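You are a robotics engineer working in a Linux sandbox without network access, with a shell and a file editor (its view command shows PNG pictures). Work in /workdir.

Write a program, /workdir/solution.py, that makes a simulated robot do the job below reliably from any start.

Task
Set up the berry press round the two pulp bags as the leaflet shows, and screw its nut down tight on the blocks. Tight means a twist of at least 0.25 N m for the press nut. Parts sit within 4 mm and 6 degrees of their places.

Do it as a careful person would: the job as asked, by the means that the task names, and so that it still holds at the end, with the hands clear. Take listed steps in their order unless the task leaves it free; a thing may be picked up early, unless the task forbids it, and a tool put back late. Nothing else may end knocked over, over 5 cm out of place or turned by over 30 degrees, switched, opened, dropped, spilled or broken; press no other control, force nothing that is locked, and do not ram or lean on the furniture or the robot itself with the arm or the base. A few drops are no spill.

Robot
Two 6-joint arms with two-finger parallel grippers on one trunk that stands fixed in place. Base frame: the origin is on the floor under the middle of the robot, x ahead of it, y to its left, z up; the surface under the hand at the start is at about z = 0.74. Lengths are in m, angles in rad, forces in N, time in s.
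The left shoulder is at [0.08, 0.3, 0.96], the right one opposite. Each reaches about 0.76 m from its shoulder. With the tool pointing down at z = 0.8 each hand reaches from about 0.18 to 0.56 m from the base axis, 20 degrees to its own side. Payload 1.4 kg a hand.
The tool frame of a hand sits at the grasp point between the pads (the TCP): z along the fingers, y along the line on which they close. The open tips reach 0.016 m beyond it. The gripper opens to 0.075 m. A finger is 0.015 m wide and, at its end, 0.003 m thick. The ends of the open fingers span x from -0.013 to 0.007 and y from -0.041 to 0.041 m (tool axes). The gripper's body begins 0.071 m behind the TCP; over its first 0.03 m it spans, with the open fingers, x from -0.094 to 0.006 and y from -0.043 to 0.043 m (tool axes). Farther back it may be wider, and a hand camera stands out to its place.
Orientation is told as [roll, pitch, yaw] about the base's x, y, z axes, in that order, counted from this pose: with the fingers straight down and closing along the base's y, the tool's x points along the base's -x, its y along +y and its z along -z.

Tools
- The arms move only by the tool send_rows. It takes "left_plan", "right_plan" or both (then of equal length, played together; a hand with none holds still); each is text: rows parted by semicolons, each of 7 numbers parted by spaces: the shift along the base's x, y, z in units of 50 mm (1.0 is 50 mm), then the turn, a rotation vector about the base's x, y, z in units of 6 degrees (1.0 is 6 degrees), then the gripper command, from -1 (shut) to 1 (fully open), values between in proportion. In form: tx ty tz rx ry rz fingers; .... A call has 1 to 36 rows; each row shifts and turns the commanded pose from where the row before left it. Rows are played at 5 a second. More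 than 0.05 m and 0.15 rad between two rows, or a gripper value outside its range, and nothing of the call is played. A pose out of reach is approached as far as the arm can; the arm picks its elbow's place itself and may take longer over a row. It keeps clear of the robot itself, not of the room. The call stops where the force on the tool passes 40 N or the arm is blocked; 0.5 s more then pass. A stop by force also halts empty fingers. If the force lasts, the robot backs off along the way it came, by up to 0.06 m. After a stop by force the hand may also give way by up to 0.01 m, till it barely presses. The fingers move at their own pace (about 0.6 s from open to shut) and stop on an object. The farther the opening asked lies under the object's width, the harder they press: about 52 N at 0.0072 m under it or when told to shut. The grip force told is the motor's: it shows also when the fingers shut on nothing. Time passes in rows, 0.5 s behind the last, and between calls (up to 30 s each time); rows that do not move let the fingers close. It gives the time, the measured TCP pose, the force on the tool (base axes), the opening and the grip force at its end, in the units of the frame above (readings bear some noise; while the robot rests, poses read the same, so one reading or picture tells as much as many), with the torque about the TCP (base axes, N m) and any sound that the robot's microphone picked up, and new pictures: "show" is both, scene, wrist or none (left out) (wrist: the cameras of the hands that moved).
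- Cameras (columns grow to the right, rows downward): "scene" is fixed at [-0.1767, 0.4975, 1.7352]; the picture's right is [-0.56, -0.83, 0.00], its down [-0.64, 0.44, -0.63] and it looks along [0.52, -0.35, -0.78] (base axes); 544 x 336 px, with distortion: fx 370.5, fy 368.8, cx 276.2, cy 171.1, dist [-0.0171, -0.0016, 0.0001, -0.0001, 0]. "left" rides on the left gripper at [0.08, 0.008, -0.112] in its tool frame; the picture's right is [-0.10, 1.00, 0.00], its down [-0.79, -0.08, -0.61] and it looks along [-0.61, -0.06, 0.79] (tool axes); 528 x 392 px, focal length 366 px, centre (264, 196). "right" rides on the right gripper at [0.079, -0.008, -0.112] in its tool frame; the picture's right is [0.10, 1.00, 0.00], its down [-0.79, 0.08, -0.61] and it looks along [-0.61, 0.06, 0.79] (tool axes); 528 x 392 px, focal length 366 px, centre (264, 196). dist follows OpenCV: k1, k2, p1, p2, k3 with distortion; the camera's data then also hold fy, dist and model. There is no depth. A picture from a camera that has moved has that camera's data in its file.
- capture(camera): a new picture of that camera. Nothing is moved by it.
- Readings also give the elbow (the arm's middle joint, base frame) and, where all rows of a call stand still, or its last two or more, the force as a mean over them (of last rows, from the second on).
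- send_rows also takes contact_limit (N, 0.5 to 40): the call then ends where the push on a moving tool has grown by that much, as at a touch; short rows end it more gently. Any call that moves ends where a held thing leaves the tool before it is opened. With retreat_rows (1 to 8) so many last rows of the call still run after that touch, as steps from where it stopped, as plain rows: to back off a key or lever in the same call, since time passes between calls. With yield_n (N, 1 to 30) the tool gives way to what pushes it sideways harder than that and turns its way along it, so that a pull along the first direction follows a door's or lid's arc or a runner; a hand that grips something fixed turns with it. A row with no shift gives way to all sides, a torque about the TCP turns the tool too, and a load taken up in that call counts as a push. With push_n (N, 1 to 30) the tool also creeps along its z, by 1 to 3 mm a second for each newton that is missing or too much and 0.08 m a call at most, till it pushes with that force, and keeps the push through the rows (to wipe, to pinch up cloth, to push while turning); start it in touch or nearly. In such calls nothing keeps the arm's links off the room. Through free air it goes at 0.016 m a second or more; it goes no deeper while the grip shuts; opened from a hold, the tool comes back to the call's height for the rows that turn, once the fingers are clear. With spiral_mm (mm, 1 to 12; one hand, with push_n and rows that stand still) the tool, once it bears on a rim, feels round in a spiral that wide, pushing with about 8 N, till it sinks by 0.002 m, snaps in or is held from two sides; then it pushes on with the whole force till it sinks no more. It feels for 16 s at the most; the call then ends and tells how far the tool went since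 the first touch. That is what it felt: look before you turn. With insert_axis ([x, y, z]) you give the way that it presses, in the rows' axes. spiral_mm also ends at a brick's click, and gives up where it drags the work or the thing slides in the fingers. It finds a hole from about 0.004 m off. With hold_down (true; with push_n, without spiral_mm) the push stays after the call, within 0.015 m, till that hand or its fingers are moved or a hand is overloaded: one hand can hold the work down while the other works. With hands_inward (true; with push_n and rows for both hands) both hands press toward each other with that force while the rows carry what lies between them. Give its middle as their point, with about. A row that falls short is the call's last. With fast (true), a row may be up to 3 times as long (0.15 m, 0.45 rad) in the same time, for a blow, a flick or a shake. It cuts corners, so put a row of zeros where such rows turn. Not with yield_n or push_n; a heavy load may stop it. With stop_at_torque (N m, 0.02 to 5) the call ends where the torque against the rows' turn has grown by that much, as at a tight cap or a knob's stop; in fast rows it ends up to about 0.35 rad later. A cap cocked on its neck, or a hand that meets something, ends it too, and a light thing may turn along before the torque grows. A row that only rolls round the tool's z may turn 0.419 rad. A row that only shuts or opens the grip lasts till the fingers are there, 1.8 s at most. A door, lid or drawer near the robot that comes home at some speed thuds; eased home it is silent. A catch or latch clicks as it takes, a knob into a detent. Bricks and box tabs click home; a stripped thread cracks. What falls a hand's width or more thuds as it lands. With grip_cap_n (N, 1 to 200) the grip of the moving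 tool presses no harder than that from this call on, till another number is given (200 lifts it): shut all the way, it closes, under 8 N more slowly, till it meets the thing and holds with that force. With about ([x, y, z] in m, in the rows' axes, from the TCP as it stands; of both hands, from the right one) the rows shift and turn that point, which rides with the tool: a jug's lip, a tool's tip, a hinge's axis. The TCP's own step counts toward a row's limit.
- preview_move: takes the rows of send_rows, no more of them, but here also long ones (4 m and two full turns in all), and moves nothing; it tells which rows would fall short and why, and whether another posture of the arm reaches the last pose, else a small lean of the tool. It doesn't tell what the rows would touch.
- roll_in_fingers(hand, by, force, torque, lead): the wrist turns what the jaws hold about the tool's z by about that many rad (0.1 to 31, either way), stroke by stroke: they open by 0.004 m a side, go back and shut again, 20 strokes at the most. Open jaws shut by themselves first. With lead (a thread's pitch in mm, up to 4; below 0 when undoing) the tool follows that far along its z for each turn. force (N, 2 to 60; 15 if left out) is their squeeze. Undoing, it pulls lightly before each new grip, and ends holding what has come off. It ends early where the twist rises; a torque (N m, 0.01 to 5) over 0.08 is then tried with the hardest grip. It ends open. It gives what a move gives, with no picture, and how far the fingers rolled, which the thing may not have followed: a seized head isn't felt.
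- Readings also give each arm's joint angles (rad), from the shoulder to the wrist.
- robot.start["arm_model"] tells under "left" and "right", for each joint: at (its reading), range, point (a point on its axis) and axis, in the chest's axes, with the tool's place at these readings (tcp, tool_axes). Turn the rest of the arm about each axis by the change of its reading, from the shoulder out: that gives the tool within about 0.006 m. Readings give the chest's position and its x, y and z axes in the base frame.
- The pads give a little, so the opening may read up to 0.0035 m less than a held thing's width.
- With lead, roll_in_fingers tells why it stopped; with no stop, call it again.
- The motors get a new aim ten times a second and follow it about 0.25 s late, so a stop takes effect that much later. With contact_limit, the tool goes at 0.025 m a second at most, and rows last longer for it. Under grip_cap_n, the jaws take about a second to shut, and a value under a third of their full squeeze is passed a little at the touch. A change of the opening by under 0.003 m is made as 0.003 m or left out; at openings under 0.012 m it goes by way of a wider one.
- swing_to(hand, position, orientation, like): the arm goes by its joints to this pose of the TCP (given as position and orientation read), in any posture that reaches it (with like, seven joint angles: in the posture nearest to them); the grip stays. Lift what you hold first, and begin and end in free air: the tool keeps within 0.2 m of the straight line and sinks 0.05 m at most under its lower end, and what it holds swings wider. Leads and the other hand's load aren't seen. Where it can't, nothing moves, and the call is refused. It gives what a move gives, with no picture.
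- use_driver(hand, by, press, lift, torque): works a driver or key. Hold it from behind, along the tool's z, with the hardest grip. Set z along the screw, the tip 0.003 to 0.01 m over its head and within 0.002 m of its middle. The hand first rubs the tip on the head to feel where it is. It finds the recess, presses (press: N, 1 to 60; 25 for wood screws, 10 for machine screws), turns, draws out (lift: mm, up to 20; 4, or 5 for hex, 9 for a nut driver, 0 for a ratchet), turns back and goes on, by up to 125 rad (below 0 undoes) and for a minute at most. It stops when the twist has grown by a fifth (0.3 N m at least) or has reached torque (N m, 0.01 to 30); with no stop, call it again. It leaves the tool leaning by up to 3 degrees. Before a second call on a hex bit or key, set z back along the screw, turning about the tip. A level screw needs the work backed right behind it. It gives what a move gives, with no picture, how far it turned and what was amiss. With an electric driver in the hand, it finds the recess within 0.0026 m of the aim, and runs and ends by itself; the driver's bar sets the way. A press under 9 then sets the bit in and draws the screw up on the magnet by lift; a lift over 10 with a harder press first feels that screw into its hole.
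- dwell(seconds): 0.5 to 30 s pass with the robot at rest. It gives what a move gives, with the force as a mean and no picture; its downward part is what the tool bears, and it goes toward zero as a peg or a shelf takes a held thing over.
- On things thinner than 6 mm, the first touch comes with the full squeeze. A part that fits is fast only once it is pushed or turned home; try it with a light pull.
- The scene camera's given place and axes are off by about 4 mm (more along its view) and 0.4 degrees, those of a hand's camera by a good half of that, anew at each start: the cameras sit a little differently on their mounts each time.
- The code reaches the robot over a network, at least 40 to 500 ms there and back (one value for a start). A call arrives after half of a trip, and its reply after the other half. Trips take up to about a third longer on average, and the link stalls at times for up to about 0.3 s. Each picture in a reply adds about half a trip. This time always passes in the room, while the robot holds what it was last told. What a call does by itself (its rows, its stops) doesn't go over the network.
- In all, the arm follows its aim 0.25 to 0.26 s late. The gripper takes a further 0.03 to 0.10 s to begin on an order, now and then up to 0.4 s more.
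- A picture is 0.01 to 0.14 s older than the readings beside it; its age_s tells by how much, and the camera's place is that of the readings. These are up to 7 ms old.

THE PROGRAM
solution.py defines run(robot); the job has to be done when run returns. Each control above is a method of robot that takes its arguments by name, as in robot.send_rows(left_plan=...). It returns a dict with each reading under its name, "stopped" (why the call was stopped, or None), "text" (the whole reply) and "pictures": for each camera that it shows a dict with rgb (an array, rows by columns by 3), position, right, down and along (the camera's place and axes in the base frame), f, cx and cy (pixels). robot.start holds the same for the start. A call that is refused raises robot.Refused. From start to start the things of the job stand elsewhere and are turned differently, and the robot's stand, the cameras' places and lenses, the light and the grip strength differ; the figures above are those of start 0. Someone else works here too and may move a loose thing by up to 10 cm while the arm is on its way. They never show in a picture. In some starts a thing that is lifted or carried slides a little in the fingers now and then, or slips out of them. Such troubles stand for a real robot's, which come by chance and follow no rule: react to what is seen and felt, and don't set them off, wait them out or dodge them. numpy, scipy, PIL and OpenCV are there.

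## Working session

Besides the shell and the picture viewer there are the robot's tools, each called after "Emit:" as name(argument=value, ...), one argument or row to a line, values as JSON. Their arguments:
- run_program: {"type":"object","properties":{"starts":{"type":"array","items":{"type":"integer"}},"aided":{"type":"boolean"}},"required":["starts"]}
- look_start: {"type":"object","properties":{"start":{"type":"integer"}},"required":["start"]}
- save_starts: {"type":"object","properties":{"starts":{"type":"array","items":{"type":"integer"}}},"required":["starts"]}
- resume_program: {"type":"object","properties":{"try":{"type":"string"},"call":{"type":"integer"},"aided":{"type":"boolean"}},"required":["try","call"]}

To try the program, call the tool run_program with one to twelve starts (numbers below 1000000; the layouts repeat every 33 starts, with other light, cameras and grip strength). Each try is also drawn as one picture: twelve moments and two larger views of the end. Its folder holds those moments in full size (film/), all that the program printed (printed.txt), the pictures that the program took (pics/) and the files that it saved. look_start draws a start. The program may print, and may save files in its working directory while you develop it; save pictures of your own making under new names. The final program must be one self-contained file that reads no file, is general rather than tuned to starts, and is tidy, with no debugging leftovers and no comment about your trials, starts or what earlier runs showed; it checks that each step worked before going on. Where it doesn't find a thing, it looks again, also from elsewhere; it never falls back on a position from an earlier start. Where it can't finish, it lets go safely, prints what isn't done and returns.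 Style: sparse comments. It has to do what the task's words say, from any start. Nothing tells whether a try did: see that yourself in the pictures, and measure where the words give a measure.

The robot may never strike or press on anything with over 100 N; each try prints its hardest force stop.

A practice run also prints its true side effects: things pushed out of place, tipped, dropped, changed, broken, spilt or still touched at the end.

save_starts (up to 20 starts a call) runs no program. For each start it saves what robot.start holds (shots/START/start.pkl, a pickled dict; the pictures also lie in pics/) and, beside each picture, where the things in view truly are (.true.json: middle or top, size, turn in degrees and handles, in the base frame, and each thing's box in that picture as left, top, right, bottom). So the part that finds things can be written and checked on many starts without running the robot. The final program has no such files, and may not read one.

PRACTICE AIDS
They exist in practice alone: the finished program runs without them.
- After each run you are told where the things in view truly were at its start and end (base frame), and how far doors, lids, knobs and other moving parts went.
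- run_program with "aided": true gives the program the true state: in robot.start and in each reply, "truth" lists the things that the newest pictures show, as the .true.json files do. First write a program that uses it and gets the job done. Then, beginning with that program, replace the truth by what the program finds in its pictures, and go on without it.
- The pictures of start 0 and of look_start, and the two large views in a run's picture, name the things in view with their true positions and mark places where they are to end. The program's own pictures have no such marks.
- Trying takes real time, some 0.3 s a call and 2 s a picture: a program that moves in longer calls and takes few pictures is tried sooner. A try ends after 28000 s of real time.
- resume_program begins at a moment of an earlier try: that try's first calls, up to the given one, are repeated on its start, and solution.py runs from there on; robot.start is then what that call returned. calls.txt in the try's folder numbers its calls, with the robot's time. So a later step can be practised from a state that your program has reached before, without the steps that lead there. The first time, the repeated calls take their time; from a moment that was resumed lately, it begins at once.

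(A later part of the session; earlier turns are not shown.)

```bash
cd /workdir && ls src dev && wc -l src/* && cat solution.py && cat dev/build.sh && cat src/p1_base.py src/p2_mesh.py src/p3_shapes.py
```

```text
dev:
__pycache__
ba.pkl
ba.py
ba2.pkl
ba2.py
build.sh
dbg.py
ed.py
err.py
err2.py
fit0.py
fr.py
grips.py
hist.py
kin.py
layouts.pkl
layouts.py
leaf.py
lg.sh
lib.py
map.py
mot0.py
mot1.py
off.py
ov.py
p1_base.py
p2_mesh.py
p4_view.py
par.py
room.py
show.py
surv.py
t1.py
t10.py
t11.py
t12.py
t13.py
t14.py
t15.py
t16.py
t17.py
t18.py
t19.py
t2.py
t20.py
t21.py
t22.py
t23.py
t3.py
t4.py
t5.py
t6.py
t7.py
t8.py
t9.py

src:
p1_base.py
p2_mesh.py
p3_shapes.py
p4_view.py
p5_arm.py
p6_drive.py
p7_scene.py
p8_find.py
p90_plan.py
p91_goals.py
p92_job.py
   120 src/p1_base.py
   169 src/p2_mesh.py
   107 src/p3_shapes.py
    80 src/p4_view.py
   118 src/p5_arm.py
    98 src/p6_drive.py
   190 src/p7_scene.py
   249 src/p8_find.py
   493 src/p90_plan.py
    75 src/p91_goals.py
   482 src/p92_job.py
  2181 total
exec(open('/workdir/dev/dbg.py').read())
def run(robot): go(robot)
#!/bin/bash
# build.sh final|dev
cd /workdir
if [ "$1" = final ]; then cat $(ls src/p[0-9]*.py | sort) | cat -s | python3 -c "
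import sys,re
s=sys.stdin.read()
s=re.sub(r'\n+(def |class |# -----)', r'\n\n\n\1', s)
s=re.sub(r'(# -----[^\n]*(?:\n#[^\n]*)*)\n\n\n', r'\1\n\n', s)
sys.stdout.write(s)" > solution.py
else rm -rf /workdir/frozen; printf "exec(open('/workdir/dev/dbg.py').read())\ndef run(robot): go(robot)\n" > solution.py; fi
wc -l solution.py
"""Sets up the berry press as its leaflet shows, and screws the nut down.

Models of the parts are matched to the edges in the wrist pictures. One Kalman filter keeps the parts' poses
and the arms' calibration, and every grip and path is chosen by checking reach and clearance against them.
"""
import itertools
import math

import cv2
import numpy as np
from scipy.linalg import block_diag
from scipy.ndimage import gaussian_filter
from scipy.spatial import cKDTree
from scipy.spatial.transform import Rotation

MM = 1e-3
DEG = math.pi / 180
TABLE = 0.74
SIDES = ("left", "right")
X, Y, UP = np.eye(3)
DOWN = np.diag([-1.0, 1.0, -1.0])


class Setback(Exception):
    """A step went wrong in a way that a fresh look and a new try may mend."""


def better(*options):
    return max(options, key=lambda option: option[0])


def cheaper(*options):
    return min(options, key=lambda option: option[0])


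# ---------------------------------------------------------------- geometry

def rot(v):
    v = np.array(v, float)
    return Rotation.from_rotvec(v.reshape(-1, 3)).as_matrix().reshape(v.shape + (3,))


def turn(axis, angle):
    K = np.cross(np.eye(3), axis)
    return np.eye(3) + np.multiply.outer(np.sin(angle), K) + np.multiply.outer(1 - np.cos(angle), K @ K)


def rotvec(R):
    return Rotation.from_matrix(R.reshape(-1, 3, 3)).as_rotvec().reshape(R.shape[:-1])


def pose(R=np.eye(3), p=(0, 0, 0)):
    T = np.zeros(np.broadcast_shapes(R.shape[:-2], np.shape(p)[:-1]) + (4, 4))
    T[..., :3, :3], T[..., :3, 3], T[..., 3, 3] = R, p, 1
    return T


def flat(x, y, z, yaw=0.0):
    return pose(turn(UP, yaw), np.stack(np.broadcast_arrays(x, y, z), -1))


def inv(T):
    R = T[..., :3, :3].swapaxes(-1, -2)
    return pose(R, -(R @ T[..., :3, 3:])[..., 0])


def apply(T, P):
    return P @ T[..., :3, :3].swapaxes(-1, -2) + (T[..., :3, 3] if np.ndim(P) == 1 else T[..., None, :3, 3])


def shifted(T, d):
    return pose(T[..., :3, :3], T[..., :3, 3] + d)


def nudged(T, d):
    return pose(rot(d[..., 3:]) @ T[..., :3, :3], T[..., :3, 3] + d[..., :3])


def gap(A, B):
    """The shift and turn that take pose A to pose B."""
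    return np.concatenate([B[..., :3, 3] - A[..., :3, 3], rotvec(B[..., :3, :3] @ A[..., :3, :3].swapaxes(-1, -2))], -1)


def between(A, B, count):
    return nudged(A, np.linspace(0, 1, count)[:, None] * gap(A, B))


def azimuth(v):
    return math.atan2(v[1], v[0])


def yaw_of(T):
    return azimuth(T[:, 0])


def lean_of(T):
    return math.acos(np.clip(T[2, 2], -1, 1))


def wrap(a):
    return (a + math.pi) % (2 * math.pi) - math.pi


def norm(v):
    return np.linalg.norm(v, axis=-1)


def unit(v):
    return v / np.maximum(norm(v), 1e-12)[..., None]


def carried(arm):
    """Takes a twist about one point to the same twist about a point `arm` away."""
    A = np.eye(6)
    A[:3, 3:] = np.cross(arm, np.eye(3))
    return A


def spread(shift, angle):
    return np.diag(np.r_[np.broadcast_to(shift, 3) * MM, np.broadcast_to(angle, 3) * DEG] ** 2)

# ---------------------------------------------------------------- meshes

BLUE, RED, PURPLE, WOOD, BRASS, DARK, WHITE, UNSEEN, STEEL = range(9)


def prism(outline, z0, z1):
    return np.array([[(x, y, z) for x, y in outline] for z in (z0, z1)], float)


def box(x0, x1, y0, y1, z0, z1):
    return prism([(x0, y0), (x1, y0), (x1, y1), (x0, y1)], z0, z1)


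def lathe(profile, n):
    a = np.arange(n) * 2 * math.pi / n
    return np.array([np.c_[r * np.cos(a), r * np.sin(a), np.full(n, z)] for r, z in profile])


def moved(rings, p=(0, 0, 0), degrees=(0, 0, 0)):
    return rings @ rot(np.multiply(degrees, DEG)).T + p


class Shape:
    """A mesh made of solids; each solid is a stack of closed rings (in mm) and a material."""

    def __init__(self, solids):
        verts, quads, edges, owner, stuff, first = [], [], [], [], [], [0]
        for k, (rings, material) in enumerate(solids):
            rings = np.concatenate([rings[:1] * 0 + rings[0].mean(0), rings, rings[:1] * 0 + rings[-1].mean(0)]) * MM
            m, n = rings.shape[:2]
            v = np.arange(m * n).reshape(m, n)
            w = np.roll(v, -1, 1)
            q = np.stack([v[:-1], w[:-1], w[1:], v[1:]], -1).reshape(-1, 4)
            P = rings.reshape(-1, 3)[q]
            if (np.cross(P[:, 2] - P[:, 0], P[:, 3] - P[:, 1]) * P.mean(1)).sum() < 0:
                q = q[:, ::-1]
            f = v[:-1] + first[-1]
            v0 = sum(map(len, verts))
            edges += [np.stack([v[1:-1] + v0, w[1:-1] + v0, f[:-1], f[1:]], -1).reshape(-1, 4),
                      np.stack([v[1:-2] + v0, v[2:-1] + v0, f[1:-1], np.roll(f, 1, 1)[1:-1]], -1).reshape(-1, 4)]
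            verts.append(rings.reshape(-1, 3))
            quads.append(q + v0)
            owner += [k] * len(q)
            stuff += [material] * len(q)
            first.append(first[-1] + len(q))
        self.verts, self.quads, self.edges = np.vstack(verts), np.vstack(quads), np.vstack(edges)
        self.owner, self.stuff, self.first = np.array(owner), np.array(stuff), first
        P = self.verts[self.quads]
        self.cross = np.cross(P[:, 2] - P[:, 0], P[:, 3] - P[:, 1])
        self.normals, self.middles = unit(self.cross), P.mean(1)
        self.sharp = (self.normals[self.edges[:, 2]] * self.normals[self.edges[:, 3]]).sum(1) < 0.6
        self.lo, self.hi = self.verts.min(0), self.verts.max(0)
        self.centre = (self.lo + self.hi) / 2
        self.radius = norm(self.verts - self.centre).max()
        self.balance = 0.75 * np.average(self.middles, 0, (self.cross * self.middles).sum(1))
        self.clouds, self.tree = {}, None
        corners = self.verts[self.edges[self.sharp, :2]]
        step = max(4 * MM, self.radius / 16)
        line = np.vstack([np.linspace(a, b, int(3 * norm(b - a) / step) + 2) for a, b in corners])
        line = line[np.unique(np.floor(line / step), axis=0, return_index=True)[1]]
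        self.probes = np.vstack([line, self.cloud(self.radius / 5)[0]])

    def cloud(self, step):
        """Evenly spread surface points, with their normals and materials."""
        if step not in self.clouds:
            rng = np.random.default_rng(0)
            area = norm(self.cross) / 2
            f = rng.choice(len(area), int(8 * area.sum() / step ** 2) + 50, p=area / area.sum())
            s, t = rng.random((2, len(f), 1))
            a, b, c, d = self.verts[self.quads[f]].transpose(1, 0, 2)
            P = (a * (1 - s) + b * s) * (1 - t) + (d * (1 - s) + c * s) * t
            cell = np.c_[np.floor(P / step), np.round(self.normals[f] * 0.7)]
            keep = np.unique(cell, axis=0, return_index=True)[1]
            self.clouds[step] = P[keep], self.normals[f[keep]], self.stuff[f[keep]]
        return self.clouds[step]

    def distance(self, P, far):
        if self.tree is None:
            self.tree = cKDTree(self.cloud(max(1.2 * MM, self.radius / 70))[0], balanced_tree=False)
        d = np.full(P.shape[:-1], far)
        near = ((P > self.lo - far) & (P < self.hi + far)).all(-1)
        d[near] = np.minimum(self.tree.query(P[near], eps=0.1, distance_upper_bound=far)[0], far)
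        return d


class Render:
    """What a camera sees of some (shape, pose) pairs: a face per pixel, and the visible edges."""

    def __init__(self, view, eye, things):
        self.view, self.things = view, things
        h, w = view.size
        self.face = np.full((h, w), -1, np.int32)
        self.near = np.zeros((h, w), np.float32)
        self.seen, planes, stuff, thing, solid, base = {}, [], [], [], [], 0
        us, vs = (np.arange(w, dtype=np.float32) - view.cx) / view.f, (np.arange(h, dtype=np.float32) - view.cy) / view.f
        for k, (shape, T) in enumerate(things):
            M = inv(eye) @ T
            c = apply(M, shape.centre)
            if (abs(c[0]) - c[2] * w / 2 / view.f > 1.3 * shape.radius
                    or abs(c[1]) - c[2] * h / 2 / view.f > 1.2 * shape.radius):
                continue
            V, N, C = apply(M, shape.verts), shape.normals @ M[:3, :3].T, apply(M, shape.middles)
            offset = (N * C).sum(1)
            front = offset < -1e-7
            plane = (N / np.where(front, offset, -1.0)[:, None]).astype(np.float32)
            pix = np.clip(view.project(V), -3000, 3000)[shape.quads]
            drawn = (front & (V[shape.quads, 2].min(1) > 0.008) & (pix.max(1) > 0).all(1) & (pix.min(1) < (w, h)).all(1))
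            for a, b in zip(shape.first, shape.first[1:]):
                fs = a + np.flatnonzero(drawn[a:b])
                if not len(fs):
                    continue
                fs = fs[np.argsort(-norm(C[fs]))]
                x0, y0 = np.maximum(pix[fs].min((0, 1)), 0).astype(int)
                x1, y1 = np.minimum(pix[fs].max((0, 1)) + 2, (w, h)).astype(int)
                ids = np.full((y1 - y0, x1 - x0), -1, np.int32)
                for f, poly in zip(fs.tolist(), np.round((pix[fs] - (x0, y0)) * 8).astype(np.int32)):
                    cv2.fillConvexPoly(ids, poly, f, 8, 3)
                near = plane[ids, 0] * us[x0:x1] + plane[ids, 1] * vs[y0:y1, None] + plane[ids, 2]
                near = np.minimum(near, 1 / V[shape.quads[fs], 2].min())
                win = (ids >= 0) & (near > self.near[y0:y1, x0:x1])
                self.near[y0:y1, x0:x1][win] = near[win]
                self.face[y0:y1, x0:x1][win] = ids[win] + base
            self.seen[k] = V, C, front, base
            planes.append(plane)
            stuff.append(shape.stuff)
            thing.append(np.full(len(N), k))
            solid.append(shape.owner + base)
            base += len(N)
        self.planes = np.vstack(planes + [np.zeros((1, 3))])
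        self.stuff = np.concatenate(stuff + [[BLUE]])
        self.thing = np.concatenate(thing + [[-1]])
        self.solid = np.concatenate(solid + [[-1]])

    def at(self, pix):
        h, w = self.view.size
        return self.face[np.clip(np.round(pix[:, 1]).astype(int), 0, h - 1), np.clip(np.round(pix[:, 0]).astype(int), 0, w - 1)]

    def edges(self, k, step=4.0):
        """Points on thing k's visible edges: own coordinates, outward picture normals, materials within and without."""
        if k not in self.seen:
            return None
        shape, view = self.things[k][0], self.view
        V, C, front, base = self.seen[k]
        E = shape.edges
        fa, fb = front[E[:, 2]], front[E[:, 3]]
        E = E[((fa != fb) | (fa & shape.sharp)) & (V[E[:, :2], 2].min(1) > 0.02) & (shape.stuff[E[:, 2]] != UNSEEN)]
        A, B = view.project(V[E[:, 0]]), view.project(V[E[:, 1]])
        count = np.diff(np.floor(np.r_[0, np.cumsum(np.minimum(norm(B - A), 800))] / step)).astype(int)
        i = np.repeat(np.arange(len(E)), count)
        t = ((np.arange(len(i)) - np.repeat(np.cumsum(count) - count, count) + 0.5) / count[i])[:, None]
        E, along = E[i], unit(B - A)[i]
        P = V[E[:, 0]] * (1 - t) + V[E[:, 1]] * t
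        pix = view.project(P)
        own = np.where(front[E[:, 2]], E[:, 2], E[:, 3])
        n = along[:, ::-1] * (1, -1)
        n *= np.where(((view.project(C[own]) - pix) * n).sum(1) > 0, -1, 1)[:, None]
        inner, outer = self.at(pix - 1.8 * n), self.at(pix + 2.2 * n)
        ok = view.inside(pix, 3) & (self.solid[inner] == shape.owner[own] + base)
        for f in (np.where(self.solid[inner] == self.solid[outer], inner, -1), outer):
            ok &= (self.planes[f] * P).sum(1) * (1 - 0.005 / P[:, 2]) < 1
        ok &= self.stuff[outer] != UNSEEN
        if not ok.any():
            return None
        E, t = E[ok], t[ok]
        return dict(points=shape.verts[E[:, 0]] * (1 - t) + shape.verts[E[:, 1]] * t, normal=n[ok], ends=E[:, :2], t=t,
                    inner=shape.stuff[own[ok]], outer=self.stuff[outer[ok]], behind=self.thing[outer[ok]],
                    solid=shape.owner[own[ok]], rim=front[E[:, 2]] != front[E[:, 3]])



# ---------------------------------------------------------------- the things (mm)
# Half-round parts have their origin at the middle of their circle and bulge toward +x.

FLOOR, PLATFORM, SPINDLE_TOP = 38.5, 42.2, 193.0
BLOCK_HEIGHT, HANDLE_HEIGHT = 26.0, 26.2
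SOCKET = np.array([11.5, 83.2, 79.5])
STAVES = (np.arange(8) - 3.5) * 22.0
SEATS = (-33, 33)
CORNERS = [(x, y, *(0, 0.6)[::k * x * y]) for x, y in ((1, 1), (-1, 1), (-1, -1), (1, -1)) for k in (1, -1)]


def segment(radius, chord, z):
    a = np.linspace(-1, 1, 17) * math.acos(chord / radius)
    return np.c_[radius * np.cos(a), radius * np.sin(a), np.full(17, z)]


def press_solids():
    yield lathe([(97.2, 34.2), (105.1, 54), (100.9, 54), (100.7, FLOOR)], 48), RED
    yield lathe([(63.8, FLOOR), (63.8, PLATFORM)], 40), RED
    yield box(-81.5, 81.5, -1.2, 1.2, FLOOR, 47.8), RED
    yield lathe([(7.5, PLATFORM), (7.5, SPINDLE_TOP - 4), (5.6, SPINDLE_TOP)], 16), STEEL
    yield moved(lathe([(7.8, 0), (7.8, 24.7)], 16), (-103.8, 0, 38.8), (0, -106, 0)), RED
    for a in (0, 120, 240):
        yield moved(box(78, 121.1, -13.9, 13.9, 0, 6.4), degrees=(0, 0, a)), RED
        yield moved(box(78, 88.4, -10.9, 10.9, 6.4, 34.2), degrees=(0, 0, a)), RED


def bag_solids():
    profile, middle = [(0.5, 0.737), (4.3, 0.9), (13.7, 0.98), (31, 1), (48.2, 0.98), (57.7, 0.9), (61.7, 0.737)], 36.7 * X
    yield np.array([(segment(62.4, 10, z) - middle) * (scale, scale, 1) + middle for z, scale in profile]), PURPLE


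def half_solids():
    for a in STAVES:
        yield moved(box(66.2, 74.8, -10.5, 10.5, 0.5, 94.7), degrees=(0, 0, a)), WOOD
    for z in (14.2, 66.3):
        section = np.array([(74.8, 0, z), (77.7, 0, z), (77.7, 0, z + 12.1), (74.8, 0, z + 12.1)])
        yield np.array([moved(section, degrees=(0, 0, a)) for a in np.linspace(-85.4, 85.4, 17)]), DARK
    for sign in (-1, 1):
        yield moved(lathe([(6.8, -19.8), (6.8, 0), (4.6, 0), (4.6, -19)], 16), SOCKET * (1, sign, 1)), DARK


def board_solids():
    yield np.array([segment(63.1, 8.9, z) for z in (0.5, 14)]), WOOD
    yield box(25.4, 42.6, -40.7, 40.7, 14, 35.8), WOOD


def staple_solids():
    yield np.array([[(x * (16.8 - d - a), y * (5.1 - d - b), z) for x, y, a, b in CORNERS]
                    for d, z in ((0.6, 25), (0, 25.6), (0, 42.7), (0.6, 43.3))]), BRASS
    for x in (-11.1, 11.1):
        yield moved(lathe([(1.15, 0.15), (2.6, 4.2), (2.6, 25)], 10), (x, 0, 0)), STEEL


def nut_solids():
    yield lathe([(34.1, 0.3), (34.1, 5.9)], 32), DARK
    yield lathe([(16.9, 5.9), (16.9, 36), (8.2, 36), (8.2, 7)], 24), DARK
    ball = [(8.3 * math.cos(a * DEG), 53 + 8.3 * math.sin(a * DEG)) for a in (-25, 0, 25, 50, 75)]
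    for a in (-90, 90):
        yield moved(lathe([(5, 16), (5, 46.4)] + ball, 12), (0, 0, HANDLE_HEIGHT), (0, a, 0)), DARK


def holder_solids(loaded):
    yield box(-55.9, 55.9, -20, 20, 0.4, 27.9), WOOD
    for x in SEATS if loaded else ():
        yield box(x - 16.3, x + 16.3, -4.4, 4.4, 28, 47.8), BRASS


def leaflet_solids():
    yield np.array([[(x, -96, 3), (x, -93, 2), (x, 58, 263), (x, 55, 265)] for x in (-210, 210)], float), WHITE
    yield box(-210, 210, -94, 96, 0, 3), WHITE


def finger_solids(sign):
    rings = [(16, 7.5, -3, 0.2, 2), (6, 7.5, -12, 0, 4), (-12, 7.5, -25, 0.5, 7), (-40, 8, -52, 2.5, 18),
             (-53, 8.5, -74, 3.6, 23), (-62, 8.5, -92, 3.8, 23)]
    yield np.array([[(a, c, z), (a, d, z), (b, d, z), (b, c, z)] for z, a, b, c, d in rings]) * (1, sign, 1), DARK
    yield box(-92, 9, -36, 24, -72, -60) * (1, sign, 1), UNSEEN


def palm_solids():
    yield box(-94, 6, -44, 44, -88, -71), UNSEEN
    yield box(-92, -70, -16, 16, -112, -88), UNSEEN
    yield moved(lathe([(30, -192), (30, -88)], 12), (-44, 0, 0)), UNSEEN


def camera_solids(sign):
    yield moved(box(-16, 80, -4, 4, -126, -118), degrees=(0, 0, sign * 5)), UNSEEN
    yield moved(moved(box(-11, 11, -11, 11, -11, 11), degrees=(0, -37.7, 0)), (88, 0, -122), (0, 0, sign * 5.7)), UNSEEN


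def wrist_solids():
    yield moved(lathe([(33, 30), (33, 90)], 12), degrees=(0, 90, 0)), UNSEEN
    yield box(-35, 50, -38, 38, 30, 105), UNSEEN


SHAPES = {name: Shape(solids) for name, solids in dict(
    press=press_solids(), bag=bag_solids(), half=half_solids(), board=board_solids(), staple=staple_solids(),
    nut=nut_solids(), block=[(box(-54.8, 54.8, -12.8, 12.8, 0.5, 25.8), WOOD)], holder=holder_solids(False),
    loaded_holder=holder_solids(True), leaflet=leaflet_solids(),
    finger_a=finger_solids(1), finger_b=finger_solids(-1), palm=palm_solids(),
    left_camera=camera_solids(1), right_camera=camera_solids(-1), wrist=wrist_solids(),
    link=[(lathe([(42, -35), (42, 50), (34, 90), (34, 250)], 10), UNSEEN)],
    shelf=[(box(-80, 160, -430, 430, 830, 890), UNSEEN)]).items()}
SHELF = SHAPES["shelf"], pose()
```

```bash
cd /workdir && cat src/p4_view.py src/p5_arm.py
```

```text
# ---------------------------------------------------------------- pictures

# material, log(R/G), log(B/G), log brightness against the table, and the three spreads
COLOURS = [
    (BLUE, -0.17, 0.14, -0.1, 0.05, 0.05, 0.5),
    (RED, 0.95, 0.0, -0.5, 0.28, 0.08, 0.6),
    (PURPLE, 0.6, 0.42, -0.6, 0.2, 0.13, 0.6),
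    (WOOD, 0.32, -0.4, -0.6, 0.09, 0.12, 0.6),
    (WOOD, 0.16, -0.33, 0.0, 0.06, 0.1, 0.5),
    (BRASS, 0.28, -1.15, -0.3, 0.12, 0.35, 0.6),
    (BRASS, 0.01, -0.38, 0.55, 0.06, 0.22, 0.2),
    (DARK, -0.02, 0.0, -1.3, 0.07, 0.07, 0.55),
    (WHITE, 0.02, -0.04, 0.2, 0.06, 0.07, 0.4),
]


def tones(rgb):
    c = np.log(rgb.astype(np.float32) + 8)
    return np.dstack([c[..., 0] - c[..., 1], c[..., 2] - c[..., 1], c.mean(2)])


def table_tone(rgb, last=None):
    """The table's colour and brightness. It is the bluest thing in the first picture."""
    t = tones(cv2.resize(rgb, None, fx=0.25, fy=0.25, interpolation=cv2.INTER_AREA)).reshape(-1, 3)
    t = t[t[:, 2] > 3.9]
    if last is None:
        last = np.median(t[np.argsort(t[:, 0] - t[:, 1])[:1500]], 0)
    t = t[(np.abs(t[:, :2] - last[:2]) < 0.09).all(1)]
    return np.r_[np.median(t[:, :2], 0), np.percentile(t[:, 2], 65)] if len(t) > 600 else last


def camera_pose(picture):
    u, _, vt = np.linalg.svd(np.array([picture[k] for k in ("right", "down", "along")], float).T)
    return pose(u @ vt, picture["position"])


class View:
    def __init__(self, picture, tone):
        self.rgb = picture["rgb"]
        self.size = self.rgb.shape[:2]
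        self.f, self.cx, self.cy = picture["f"], picture["cx"], picture["cy"]
        self.smooth = cv2.GaussianBlur(self.rgb.astype(np.float32), (0, 0), 0.7)
        t = tones(self.smooth) - np.float32(tone - (COLOURS[0][1], COLOURS[0][2], 0))
        like = np.zeros(self.size + (8,), np.float32)
        for m, *row in COLOURS:
            mean, spread = np.float32(row[:3]), np.float32(row[3:])
            d = (((t - mean) / spread) ** 2).sum(2)
            like[..., m] += (1 + d / 8) ** -5.5 / spread.prod()
        like[..., UNSEEN] = 0.01
        self.chance = like / like.sum(2, keepdims=True)

    def project(self, P):
        return P[..., :2] / np.maximum(P[..., 2:], 1e-3) * self.f + (self.cx, self.cy)

    def inside(self, pix, margin=0):
        return ((pix >= margin) & (pix < np.array(self.size[::-1]) - 1 - margin)).all(-1)

    def matches(self, pix, edge, reach):
        """For each edge point, the strengths and offsets of the three best picture edges along its normal."""
        s = np.arange(-reach - 4, reach + 5)
        at = (pix[:, None] + s[:, None] * edge["normal"][:, None]).astype(np.float32)
        sample = lambda img: cv2.remap(img, at, None, cv2.INTER_LINEAR, borderMode=cv2.BORDER_REPLICATE)
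        colour = sample(self.smooth)
        slope = norm(colour[:, 2:] - colour[:, :-2])[:, 2:-2]
        level = colour.mean(2)[:, 4:-4]
        chance = np.concatenate([sample(self.chance[..., :4]), sample(self.chance[..., 4:])], 2)
        own = chance[np.arange(len(pix)), :, np.minimum(edge["inner"], UNSEEN)]
        before, after = (own[:, :-8] + own[:, 1:-7] + own[:, 2:-6]) / 3, (own[:, 8:] + own[:, 7:-1] + own[:, 6:-2]) / 3
        a, b, c = slope[:, :-2], slope[:, 1:-1], slope[:, 2:]
        strength = np.clip((b / (level + 25) - 0.03) / 0.15, 0, 1) * ((b >= a) & (b > c))
        alike = (edge["inner"] == edge["outer"]) | (edge["inner"] == STEEL)
        steel = (edge["inner"] == STEEL)[:, None]
        strength *= np.where(alike[:, None], 0.6 * np.where(steel, 0.7, np.minimum(before, after) + 0.15 * before),
                             np.clip(1.3 * (before - after), 0, 1) + 0.15 * before)
        offset = s[4:-4] + np.clip(0.5 * (a - c) / np.minimum(a - 2 * b + c, -1e-3), -0.5, 0.5)
        strength *= self.inside(at[:, 4:-4], 1)
        best = np.argsort(-strength, 1)[:, :3]
        return np.take_along_axis(strength, best, 1), np.take_along_axis(offset, best, 1)



# ---------------------------------------------------------------- the arms

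BASE, OFFSET, GAIN, SAG, TOOL, MOUNT, DRIFT = (slice(i, i + 6) for i in range(0, 42, 6))
CALIBRATION_SPREAD = np.r_[[3 * MM] * 3, [0.008] * 3, [0.012] * 6, [0.008] * 6, [0.02] * 6, [3 * MM] * 3, [0.04] * 3,
                           [2.5 * MM] * 3, [0.005] * 3, 0.001, 0.0015, 0.0015, 0.003, 0.003, 0.003]
LEAST_BEND = 0.27
STIFFNESS = np.array([330, 250, 250, 16.5, 16.5, 10])
WEIGHT = dict(bag=2.8, half=1.4, staple=0.4, board=0.5, block=0.4, nut=2.0)


class Arm:
    """Kinematics of one arm, as it reads itself and as it truly stands (by the calibration found so far)."""

    def __init__(self, start, side):
        model, joints = start["arm_model"][side], [0, 1, 3, 4, 5, 6]
        self.side, self.sign = side, 1 if side == "left" else -1
        self.limits, self.home = np.array(model["range"])[joints], np.array(model["at"])[joints]
        p, roll = np.array(model["point"])[joints], np.array(model["axis"][6])
        wrist = p[5] + roll * ((p[4] - p[5]) @ roll)
        self.foot = np.r_[p[0, :2], p[1, 2]] + start["chest position"]
        self.lengths = norm(p[1, :2] - p[0, :2]), norm(p[2] - p[1]), norm(p[3] - p[2]), norm(wrist - p[3])
        self.straight = self.home[2] - math.acos(unit(p[2] - p[1]) @ unit(p[3] - p[2]))
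        self.wrist = np.array(model["tool_axes"]) @ (wrist - model["tcp"])
        self.limits[2, 0], self.limits[4] = self.straight + LEAST_BEND, (0.25, math.pi - 0.25)
        self.calibration = np.zeros(42)
        self.update(start)
        self.camera = inv(self.read) @ camera_pose(start["pictures"][side])
        self.command, self.bias, self.adrift, self.asked = self.q.copy(), np.zeros(6), 0.0, self.opening
        self.load = self.view = None

    def own(self, q):
        """This arm's version of a posture given for the left arm."""
        return np.array(q) if self.sign > 0 else np.multiply(q, (-1, 1, 1, 1, -1, -1)) + (0, 0, 0, 0, math.pi, 0)

    def update(self, reply):
        R = Rotation.from_euler("xyz", reply[self.side + "_orientation"]).as_matrix() @ DOWN
        self.read = pose(R, reply[self.side + "_position"])
        self.q, self.opening = self.inverse(self.read), reply[self.side + "_opening"]

    def forward(self, q):
        """Poses of the upper arm, forearm, wrist and tool."""
        q1, q2, q3, q4, q5, q6 = np.moveaxis(q, -1, 0)
        yaw = turn(UP, q1)
        upper, fore, wrist = (yaw @ turn(Y, a) for a in (q2, q2 + q3 - self.straight, q2 + q3 + q4 - math.pi))
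        tool = wrist @ turn(X, math.pi / 2 - q5) @ turn(UP, -q6) @ DOWN
        steps = np.array([yaw[..., 0], upper[..., 2], fore[..., 2], -wrist[..., 2]])
        p = self.foot + np.cumsum((steps.T * self.lengths).T, 0)
        return np.array([pose(upper, p[0]), pose(fore, p[1]), pose(wrist, p[3]), pose(tool, p[3] - tool @ self.wrist)])

    def inverse(self, T, least_bend=0.0):
        out, upper, fore, drop = self.lengths
        w = apply(T, self.wrist) - self.foot
        q1 = np.arctan2(w[..., 1], w[..., 0])
        M = turn(UP, -q1) @ T[..., :3, :3] @ DOWN
        pitch = np.arctan2(M[..., 0, 2], M[..., 2, 2])
        r, z = norm(w[..., :2]) - out + drop * np.sin(pitch), w[..., 2] + drop * np.cos(pitch)
        bend = np.arccos(np.clip((r * r + z * z - upper ** 2 - fore ** 2) / (2 * upper * fore), -1, math.cos(least_bend)))
        q2, q3 = np.arctan2(r, z) - np.arctan2(fore * np.sin(bend), upper + fore * np.cos(bend)), bend + self.straight
        return np.stack([q1, q2, q3, pitch + math.pi - q2 - q3, np.arccos(np.clip(-M[..., 1, 2], -1, 1)),
                         -np.arctan2(M[..., 1, 0], M[..., 1, 1])], -1)

    def misreading(self, q, c):
        upper, fore, wrist, tool = self.forward(q)
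        weight = apply(tool, np.array([-0.044, 0, -0.08]))
        lever = [np.cross(F[..., :3, k], weight - F[..., :3, 3])[..., 2] for F, k in ((upper, 1), (fore, 1), (wrist, 1), (wrist, 0))]
        lever = np.stack([0 * lever[0]] + lever + [0.1 * tool[..., 2, 1]], -1)
        return c[..., OFFSET] + c[..., DRIFT] + c[..., GAIN] * (q - self.home) + c[..., SAG] * lever

    def ends(self, c):
        return nudged(pose(p=self.foot), c[..., BASE]) @ pose(p=-self.foot), nudged(pose(), c[..., TOOL])

    def links(self, q, c=None):
        c = self.calibration if c is None else c
        base, tool = self.ends(c)
        links = base @ self.forward(q + self.misreading(q, c))
        links[3] = links[3] @ tool
        return links

    def hand(self, q=None):
        return self.links(self.q if q is None else q)[3]

    def eye(self, q, c=None):
        c = self.calibration if c is None else c
        return self.links(q, c)[3] @ nudged(self.camera, c[..., MOUNT])

    def reach(self, T):
        """The joint readings at which the hand truly has pose T."""
        base, tool = self.ends(self.calibration)
        q = self.inverse(inv(base) @ T @ inv(tool), 0.1)
        return q - self.misreading(q - self.misreading(q, self.calibration), self.calibration)

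    def give(self, q, point, force):
        """How far the joints give way to a downward force at a point of the tool."""
        height = apply(self.forward(q[..., None, :] + np.vstack([np.zeros(6), np.eye(6) * 1e-5]))[3], point)[..., 2]
        return force * (height[..., :1] - height[..., 1:]) * 1e5 / STIFFNESS

    def sag(self, q):
        return self.give(q, apply(self.load.T, self.load.shape.centre), WEIGHT[self.load.kind]) if self.load else 0.0

    def slack(self, q):
        return np.minimum(q - self.limits[:, 0], self.limits[:, 1] - q).min(-1)

    def limited(self, q, slack=0.04):
        return np.clip(q, self.limits[:, 0] + slack, self.limits[:, 1] - slack)

    def raised(self, q, rise, pull=0.0, least_bend=LEAST_BEND + 0.04):
        """The posture with the hand that much higher and nearer to the shoulder, as far as the joints allow."""
        shift = rise * UP - pull * np.array([math.cos(q[0]), math.sin(q[0]), 0])
        return self.limited(self.inverse(shifted(self.forward(q)[3], shift), least_bend))

    def bodies(self, q, opening):
        upper, fore, wrist, tool = self.links(q)
        finger = np.multiply.outer(opening / 2, Y)
        parts = [("finger_a", tool @ pose(p=finger)), ("finger_b", tool @ pose(p=-finger)), ("palm", tool),
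                 (self.side + "_camera", tool), ("wrist", wrist), ("link", fore), ("link", upper)]
        return [(SHAPES[name], T) for name, T in parts]
```

```bash
cd /workdir && cat src/p6_drive.py src/p7_scene.py
```

```text
# ---------------------------------------------------------------- moving

WIDEST = 0.075
STICTION = np.array([1.4, 3.2, 1.5, 8.8, 8, 9.6]) * 1e-3


class Shot:
    """A wrist picture, with how both arms stood when it was taken."""

    def __init__(self, arm, view, arms):
        self.arm, self.view = arm, view
        self.stance = {a: (a.q.copy(), a.opening) for a in arms}
        self.eye = arm.eye(arm.q)


class Driver:
    """Plays joint paths as rows, leading each joint by what its friction takes away."""

    def __init__(self, robot):
        self.robot = robot
        self.arms = [Arm(robot.start, side) for side in SIDES]
        self.tone = {arm: table_tone(robot.start["pictures"][arm.side]["rgb"]) for arm in self.arms}

    def shot(self, arm, picture):
        tone = self.tone[arm]
        self.tone[arm] = tone + (table_tone(picture["rgb"], tone) - tone) * (0.4, 0.4, 1)
        arm.view = View(picture, self.tone[arm])
        return Shot(arm, arm.view, self.arms)

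    def capture(self, arm):
        return self.shot(arm, self.robot.capture(camera=arm.side)["pictures"][arm.side])

    def paced(self, arm, corners, pace, origin=None):
        """Joint positions, one a row, from the origin (or where the arm is) through the corners, easing in and out."""
        corners = np.vstack([arm.q if origin is None else origin, corners])
        fine = np.vstack([np.linspace(a, b, 8, endpoint=False) for a, b in zip(corners, corners[1:])] + [corners[-1]])
        tool = arm.forward(fine)[3]
        step = gap(tool[:-1], tool[1:])
        effort = np.max([norm(step[:, :3]), norm(step[:, 3:]) * 0.28, np.abs(np.diff(fine, axis=0)).max(1) * 0.28], 0)
        along = np.r_[0, np.cumsum(effort + 1e-9)]
        count = math.ceil(along[-1] / pace)
        speed = np.minimum(np.minimum(np.arange(count + 2), np.arange(count + 2)[::-1]) + 1, 3) if count > 2 else np.ones(count)
        at = np.cumsum(speed) / speed.sum() * along[-1]
        return np.array([np.interp(at, along, column) for column in fine.T]).T

    def play(self, paths, hold=2, free=True, look=False, **options):
        """Returns the reply, with "halted" telling whether the paths were cut short, and the pictures as "shots".

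        What a free move misses by is learned: after a halt as an error in the commanded pose, else as the joints' bias.
        """
        length, commands = max(map(len, paths.values())) + hold, {}
        for arm, path in paths.items():
            before = np.vstack([[arm.q] * 4, path])[:len(path)]
            lead = STICTION * np.tanh((path - before) / (0.55 * STICTION + 0.001)) - arm.bias - arm.sag(path)
            command = arm.limited(arm.inverse(arm.forward(path + lead)[3], LEAST_BEND + 0.005), 0.005)
            commands[arm] = command[np.minimum(np.arange(length), len(path) - 1)]
        reply = self.send(commands, look, **options)
        for arm, path in paths.items():
            if free and not reply["halted"]:
                error = arm.q - path[-1]
                arm.command = arm.command + arm.adrift * error
                arm.bias = np.clip(arm.bias + 0.5 * (1 - arm.adrift) * error, -0.03, 0.03)
                arm.adrift *= 0.6
        return reply

    def send(self, commands, look=False, **options):
        rows = {}
        for arm, command in commands.items():
            tool = arm.forward(np.vstack([arm.command, command]))[3]
            rows[arm] = gap(tool[:-1], tool[1:])
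        split = np.max([np.ceil(np.maximum(norm(r[:, :3]) / 0.049, norm(r[:, 3:]) / 0.148) + 1e-9) for r in rows.values()], 0)
        for arm, r in rows.items():
            r = np.repeat(r / split[:, None], split.astype(int), 0) / np.repeat([0.05, 6 * DEG], 3)
            rows[arm] = [" ".join("%.5f" % v for v in [*row, 2 * arm.asked / WIDEST - 1]) for row in r]
        for first in range(0, int(split.sum()), 36):
            plans = {arm.side + "_plan": ";".join(r[first:first + 36]) for arm, r in rows.items()}
            show = "wrist" if look and first + 36 >= split.sum() else "none"
            try:
                reply = dict(self.robot.send_rows(show=show, **plans, **options))
            except self.robot.Refused as refusal:
                raise Setback(f"a move was refused: {refusal}")
            reply["halted"] = bool(reply["stopped"]) or "out of reach" in reply["text"]
            if reply["halted"]:
                break
        for arm in self.arms:
            arm.update(reply)
        for arm, command in commands.items():
            arm.command, arm.adrift = (arm.q, 1.0) if reply["halted"] else (command[-1], arm.adrift)
        pictures = reply.get("pictures") or {}
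        reply["shots"] = [self.shot(arm, pictures[arm.side]) if arm.side in pictures else self.capture(arm)
                          for arm in commands if look]
        return reply

    def jaws(self, arm, opening, rows=2, **options):
        arm.asked = min(opening, WIDEST)
        return self.send({arm: np.array([arm.command] * rows)}, **options)


# ---------------------------------------------------------------- keeping track

STANDING = spread((6, 6, 0.3), (0.3, 0.3, 6))
FITTED = spread((5, 5, 0.3), (0.3, 0.3, 2.5))
TUMBLED = spread((6, 6, 3), (4, 4, 6))
MODEL_ERROR = dict(bag=spread(0.5, 0.8), leaflet=spread(3, 1), press=spread(0.25, 0.12), half=spread(0.25, 0.2),
                   finger=spread(0.5, 0.4), staple=spread(0.2, 0.6))


class Thing:
    """A thing's pose is in the base frame, or in the tool frame while an arm holds it."""

    def __init__(self, kind, T, slot):
        self.kind, self.shape, self.T, self.slot = kind, SHAPES[kind], T, slot
        self.holder, self.side, self.tries = None, None, 0

    def where(self, q=None):
        return self.holder.hand(q) @ self.T if self.holder else self.T

    def middle(self):
        return apply(self.where(), self.shape.centre)


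class Fit:
    """How well a thing's model sits on a picture: edge points tried, share of them matched, share of its own colour."""

    def __init__(self, count=0, edges=0.0, colour=0.0):
        self.count, self.edges, self.colour = count, edges, colour
        self.good = count >= 15 and edges > 0.36 and colour > 0.4
        self.gone = count >= 25 and colour < 0.25
        self.bad = self.gone or count >= 25 and edges < 0.25


def pooled(fits):
    """One Fit for several pictures. It is good if any of them is."""
    counts = np.array([fit.count for fit in fits])
    total = Fit(counts.sum(), *np.average([(fit.edges, fit.colour) for fit in fits], 0, counts)) if counts.any() else Fit()
    if any(fit.good for fit in fits):
        total.good, total.gone, total.bad = True, False, False
    return total


class Scene:
    def __init__(self, arms):
        self.arms, self.things = arms, []
        self.slots = {arm: slice(42 * i, 42 * i + 42) for i, arm in enumerate(arms)}
        self.P = np.diag(np.tile(CALIBRATION_SPREAD, 2) ** 2)
        self.posture = {arm: arm.q for arm in arms}
        self.table = None

    def of(self, kind):
        return [t for t in self.things if t.kind == kind]

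    def add(self, kind, T, cov):
        self.things.append(Thing(kind, T, slice(len(self.P), len(self.P) + 6)))
        self.P = block_diag(self.P, cov)
        return self.things[-1]

    def put(self, thing, T, cov, holder=None):
        thing.T, thing.holder = T, holder
        self.P[thing.slot], self.P[:, thing.slot] = 0, 0
        self.loosen(thing, cov)

    def loosen(self, thing, cov):
        self.P[thing.slot, thing.slot] += cov

    def state(self):
        return self.P.copy(), [(t, t.T) for t in self.things], [a.calibration for a in self.arms], dict(self.posture)

    def restore(self, state, step=None):
        P, things, calibrations, posture = state
        step = np.zeros(len(P)) if step is None else step
        self.P, self.things, self.posture = P.copy(), [t for t, _ in things], dict(posture)
        for thing, T in things:
            thing.T = nudged(T, step[thing.slot])
        for arm, c in zip(self.arms, calibrations):
            arm.calibration = c + step[self.slots[arm]]

    def age(self, shot):
        """The part of an arm's error that no calibration explains fades as the arm moves."""
        for arm, (q, _) in shot.stance.items():
            keep = math.exp(-np.abs(q - self.posture[arm]).max() / 0.5 - 0.01)
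            drift = np.arange(len(self.P))[self.slots[arm]][DRIFT]
            self.P[drift] *= keep
            self.P[:, drift] *= keep
            self.P[drift, drift] += (1 - keep ** 2) * CALIBRATION_SPREAD[DRIFT] ** 2
            arm.calibration = np.r_[arm.calibration[:DRIFT.start], keep * arm.calibration[DRIFT]]
            self.posture[arm] = q

    def render(self, shot):
        shot.eye = shot.arm.eye(shot.stance[shot.arm][0])
        bodies = [(t.shape, t.where(shot.stance[t.holder][0] if t.holder else None)) for t in self.things]
        bodies += shot.arm.bodies(*shot.stance[shot.arm])[:3] + [SHELF]
        bodies += [body for arm in self.arms if arm is not shot.arm for body in arm.bodies(*shot.stance[arm])]
        return Render(shot.view, shot.eye, bodies)

    def sensitivity(self, arm, q, frame):
        """The pose of an arm's hand or camera, and its twist for each unit of the state."""
        T = frame(np.tile(q, (43, 1)), arm.calibration + np.vstack([np.zeros(42), np.eye(42) * 1e-5]))
        A = np.zeros((6, len(self.P)))
        A[:, self.slots[arm]] = gap(T[0], T[1:]).T * 1e5
        return T[0], A

    def evidence(self, shot, render, wanted):
        """For each wanted thing and finger in view: its edge points, and how they move with the state."""
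        eye, camera = self.sensitivity(shot.arm, shot.stance[shot.arm][0], shot.arm.eye)
        hands = {a: self.sensitivity(a, q, lambda q, c: a.links(q, c)[3]) for a, (q, _) in shot.stance.items()}
        for k, thing in enumerate(self.things + ["finger_a", "finger_b"]):
            edge = render.edges(k) if thing in wanted else None
            if edge is None or len(edge["points"]) < 8:
                continue
            finger, (shape, T) = isinstance(thing, str), render.things[k]
            holder, origin = shot.arm if finger else thing.holder, apply(T, shape.centre)
            M = -carried(origin - eye[:3, 3]) @ camera
            axes = np.eye(6)
            if holder:
                hand, twist = hands[holder]
                M += carried(origin - hand[:3, 3]) @ twist
                axes = block_diag(hand[:3, :3], hand[:3, :3])
            if not finger:
                M[:, thing.slot] += carried(origin - T[:3, 3]) @ axes
            W = apply(T, edge["points"])
            C, n = apply(inv(eye), W), edge["normal"]
            g = (np.c_[n, -(n * C[:, :2]).sum(1) / C[:, 2]] * shot.view.f / C[:, 2:]) @ eye[:3, :3].T
            depth = np.r_[origin - eye[:3, 3], 0, 0, 0] * max(0.004, 0.3 * MM / shape.radius)
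            error = MODEL_ERROR.get("finger" if finger else thing.kind, spread(0.25, 0.35)) + np.outer(depth, depth)
            yield dict(thing=thing, index=k, edge=edge, pix=shot.view.project(C), M=M, error=error,
                       J=np.c_[g, np.cross(W - origin, g)], blur=np.maximum(0.8, 0.3 * MM * shot.view.f / C[:, 2]))

    def solve(self, items, step, rounds):
        """Annealed least squares on the edge matches. Returns the step from the prior state, and the new covariance."""
        M = np.vstack([item["M"] for item in items])
        C = M @ self.P @ M.T + block_diag(*[item["error"] for item in items])
        prior = -M @ step
        z = np.zeros(len(M))
        for share in np.linspace(0, 1, rounds):
            H, b = [], []
            for item, twist in zip(items, z.reshape(-1, 6)):
                J, (strength, offset) = item["J"], item["matches"]
                width = np.maximum(item["blur"], item["reach"] * 0.55 * 0.22 ** share)
                w = strength * np.exp(-0.5 * ((offset - (J @ twist)[:, None]) / width[:, None]) ** 2)
                total = w.sum(1)
                item["matched"] = total / (total + 0.15)
                weight = 0.3 * item["matched"] / width ** 2
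                H.append(J.T @ (J * weight[:, None]))
                b.append(J.T @ (weight * (w * offset).sum(1) / (total + 1e-9)))
            H = block_diag(*H)
            gain = np.linalg.inv(np.eye(len(M)) + H @ C)
            y = gain @ (np.concatenate(b) - H @ prior)
            z = prior + C @ y
        PM = self.P @ M.T
        P = self.P - PM @ gain @ H @ PM.T
        return PM @ y, (P + P.T) / 2

    def observe(self, shot, wanted=None):
        """Updates the state from one picture. Returns a Fit for each thing."""
        self.age(shot)
        wanted = self.things + ["finger_a", "finger_b"] * (not shot.arm.load) if wanted is None else wanted
        prior, step, reaches, fits = self.state(), np.zeros(len(self.P)), {}, {t: Fit() for t in self.things}
        for _ in range(5):
            render = self.render(shot)
            items = list(self.evidence(shot, render, wanted))
            if not items:
                self.restore(prior)
                return fits
            for item in items:
                C = item["M"] @ self.P @ item["M"].T + item["error"]
                doubt = math.sqrt(((item["J"] @ C) * item["J"]).sum(1).mean())
                last = reaches.get(item["thing"])
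                item["reach"] = reaches[item["thing"]] = int(np.clip(last / 2.2 if last else 2.5 * doubt + 3, 4, 48))
                item["matches"] = shot.view.matches(item["pix"], item["edge"], item["reach"])
            before = step
            step, P = self.solve(items, before, 6)
            if max(item["reach"] for item in items) <= 5:
                break
            self.restore(prior, step)
        owner, stuff = render.thing[render.face], np.minimum(render.stuff[render.face], UNSEEN)
        colour = np.take_along_axis(shot.view.chance, stuff[..., None], 2)[..., 0]
        for item in items:
            own = colour[(owner == item["index"]) & (stuff != UNSEEN)]
            fits[item["thing"]] = Fit(len(item["pix"]), item["matched"].mean(), own.mean() if len(own) else 1.0)
        misfits = [item["thing"] for item in items if item["matched"].mean() < 0.28]
        if misfits:
            self.restore(prior)
            return {**self.observe(shot, [t for t in wanted if t not in misfits]), **{t: fits[t] for t in misfits}}
        self.restore(prior, step)
        self.P, shot.eye = P, shot.arm.eye(shot.stance[shot.arm][0])
        return fits
```

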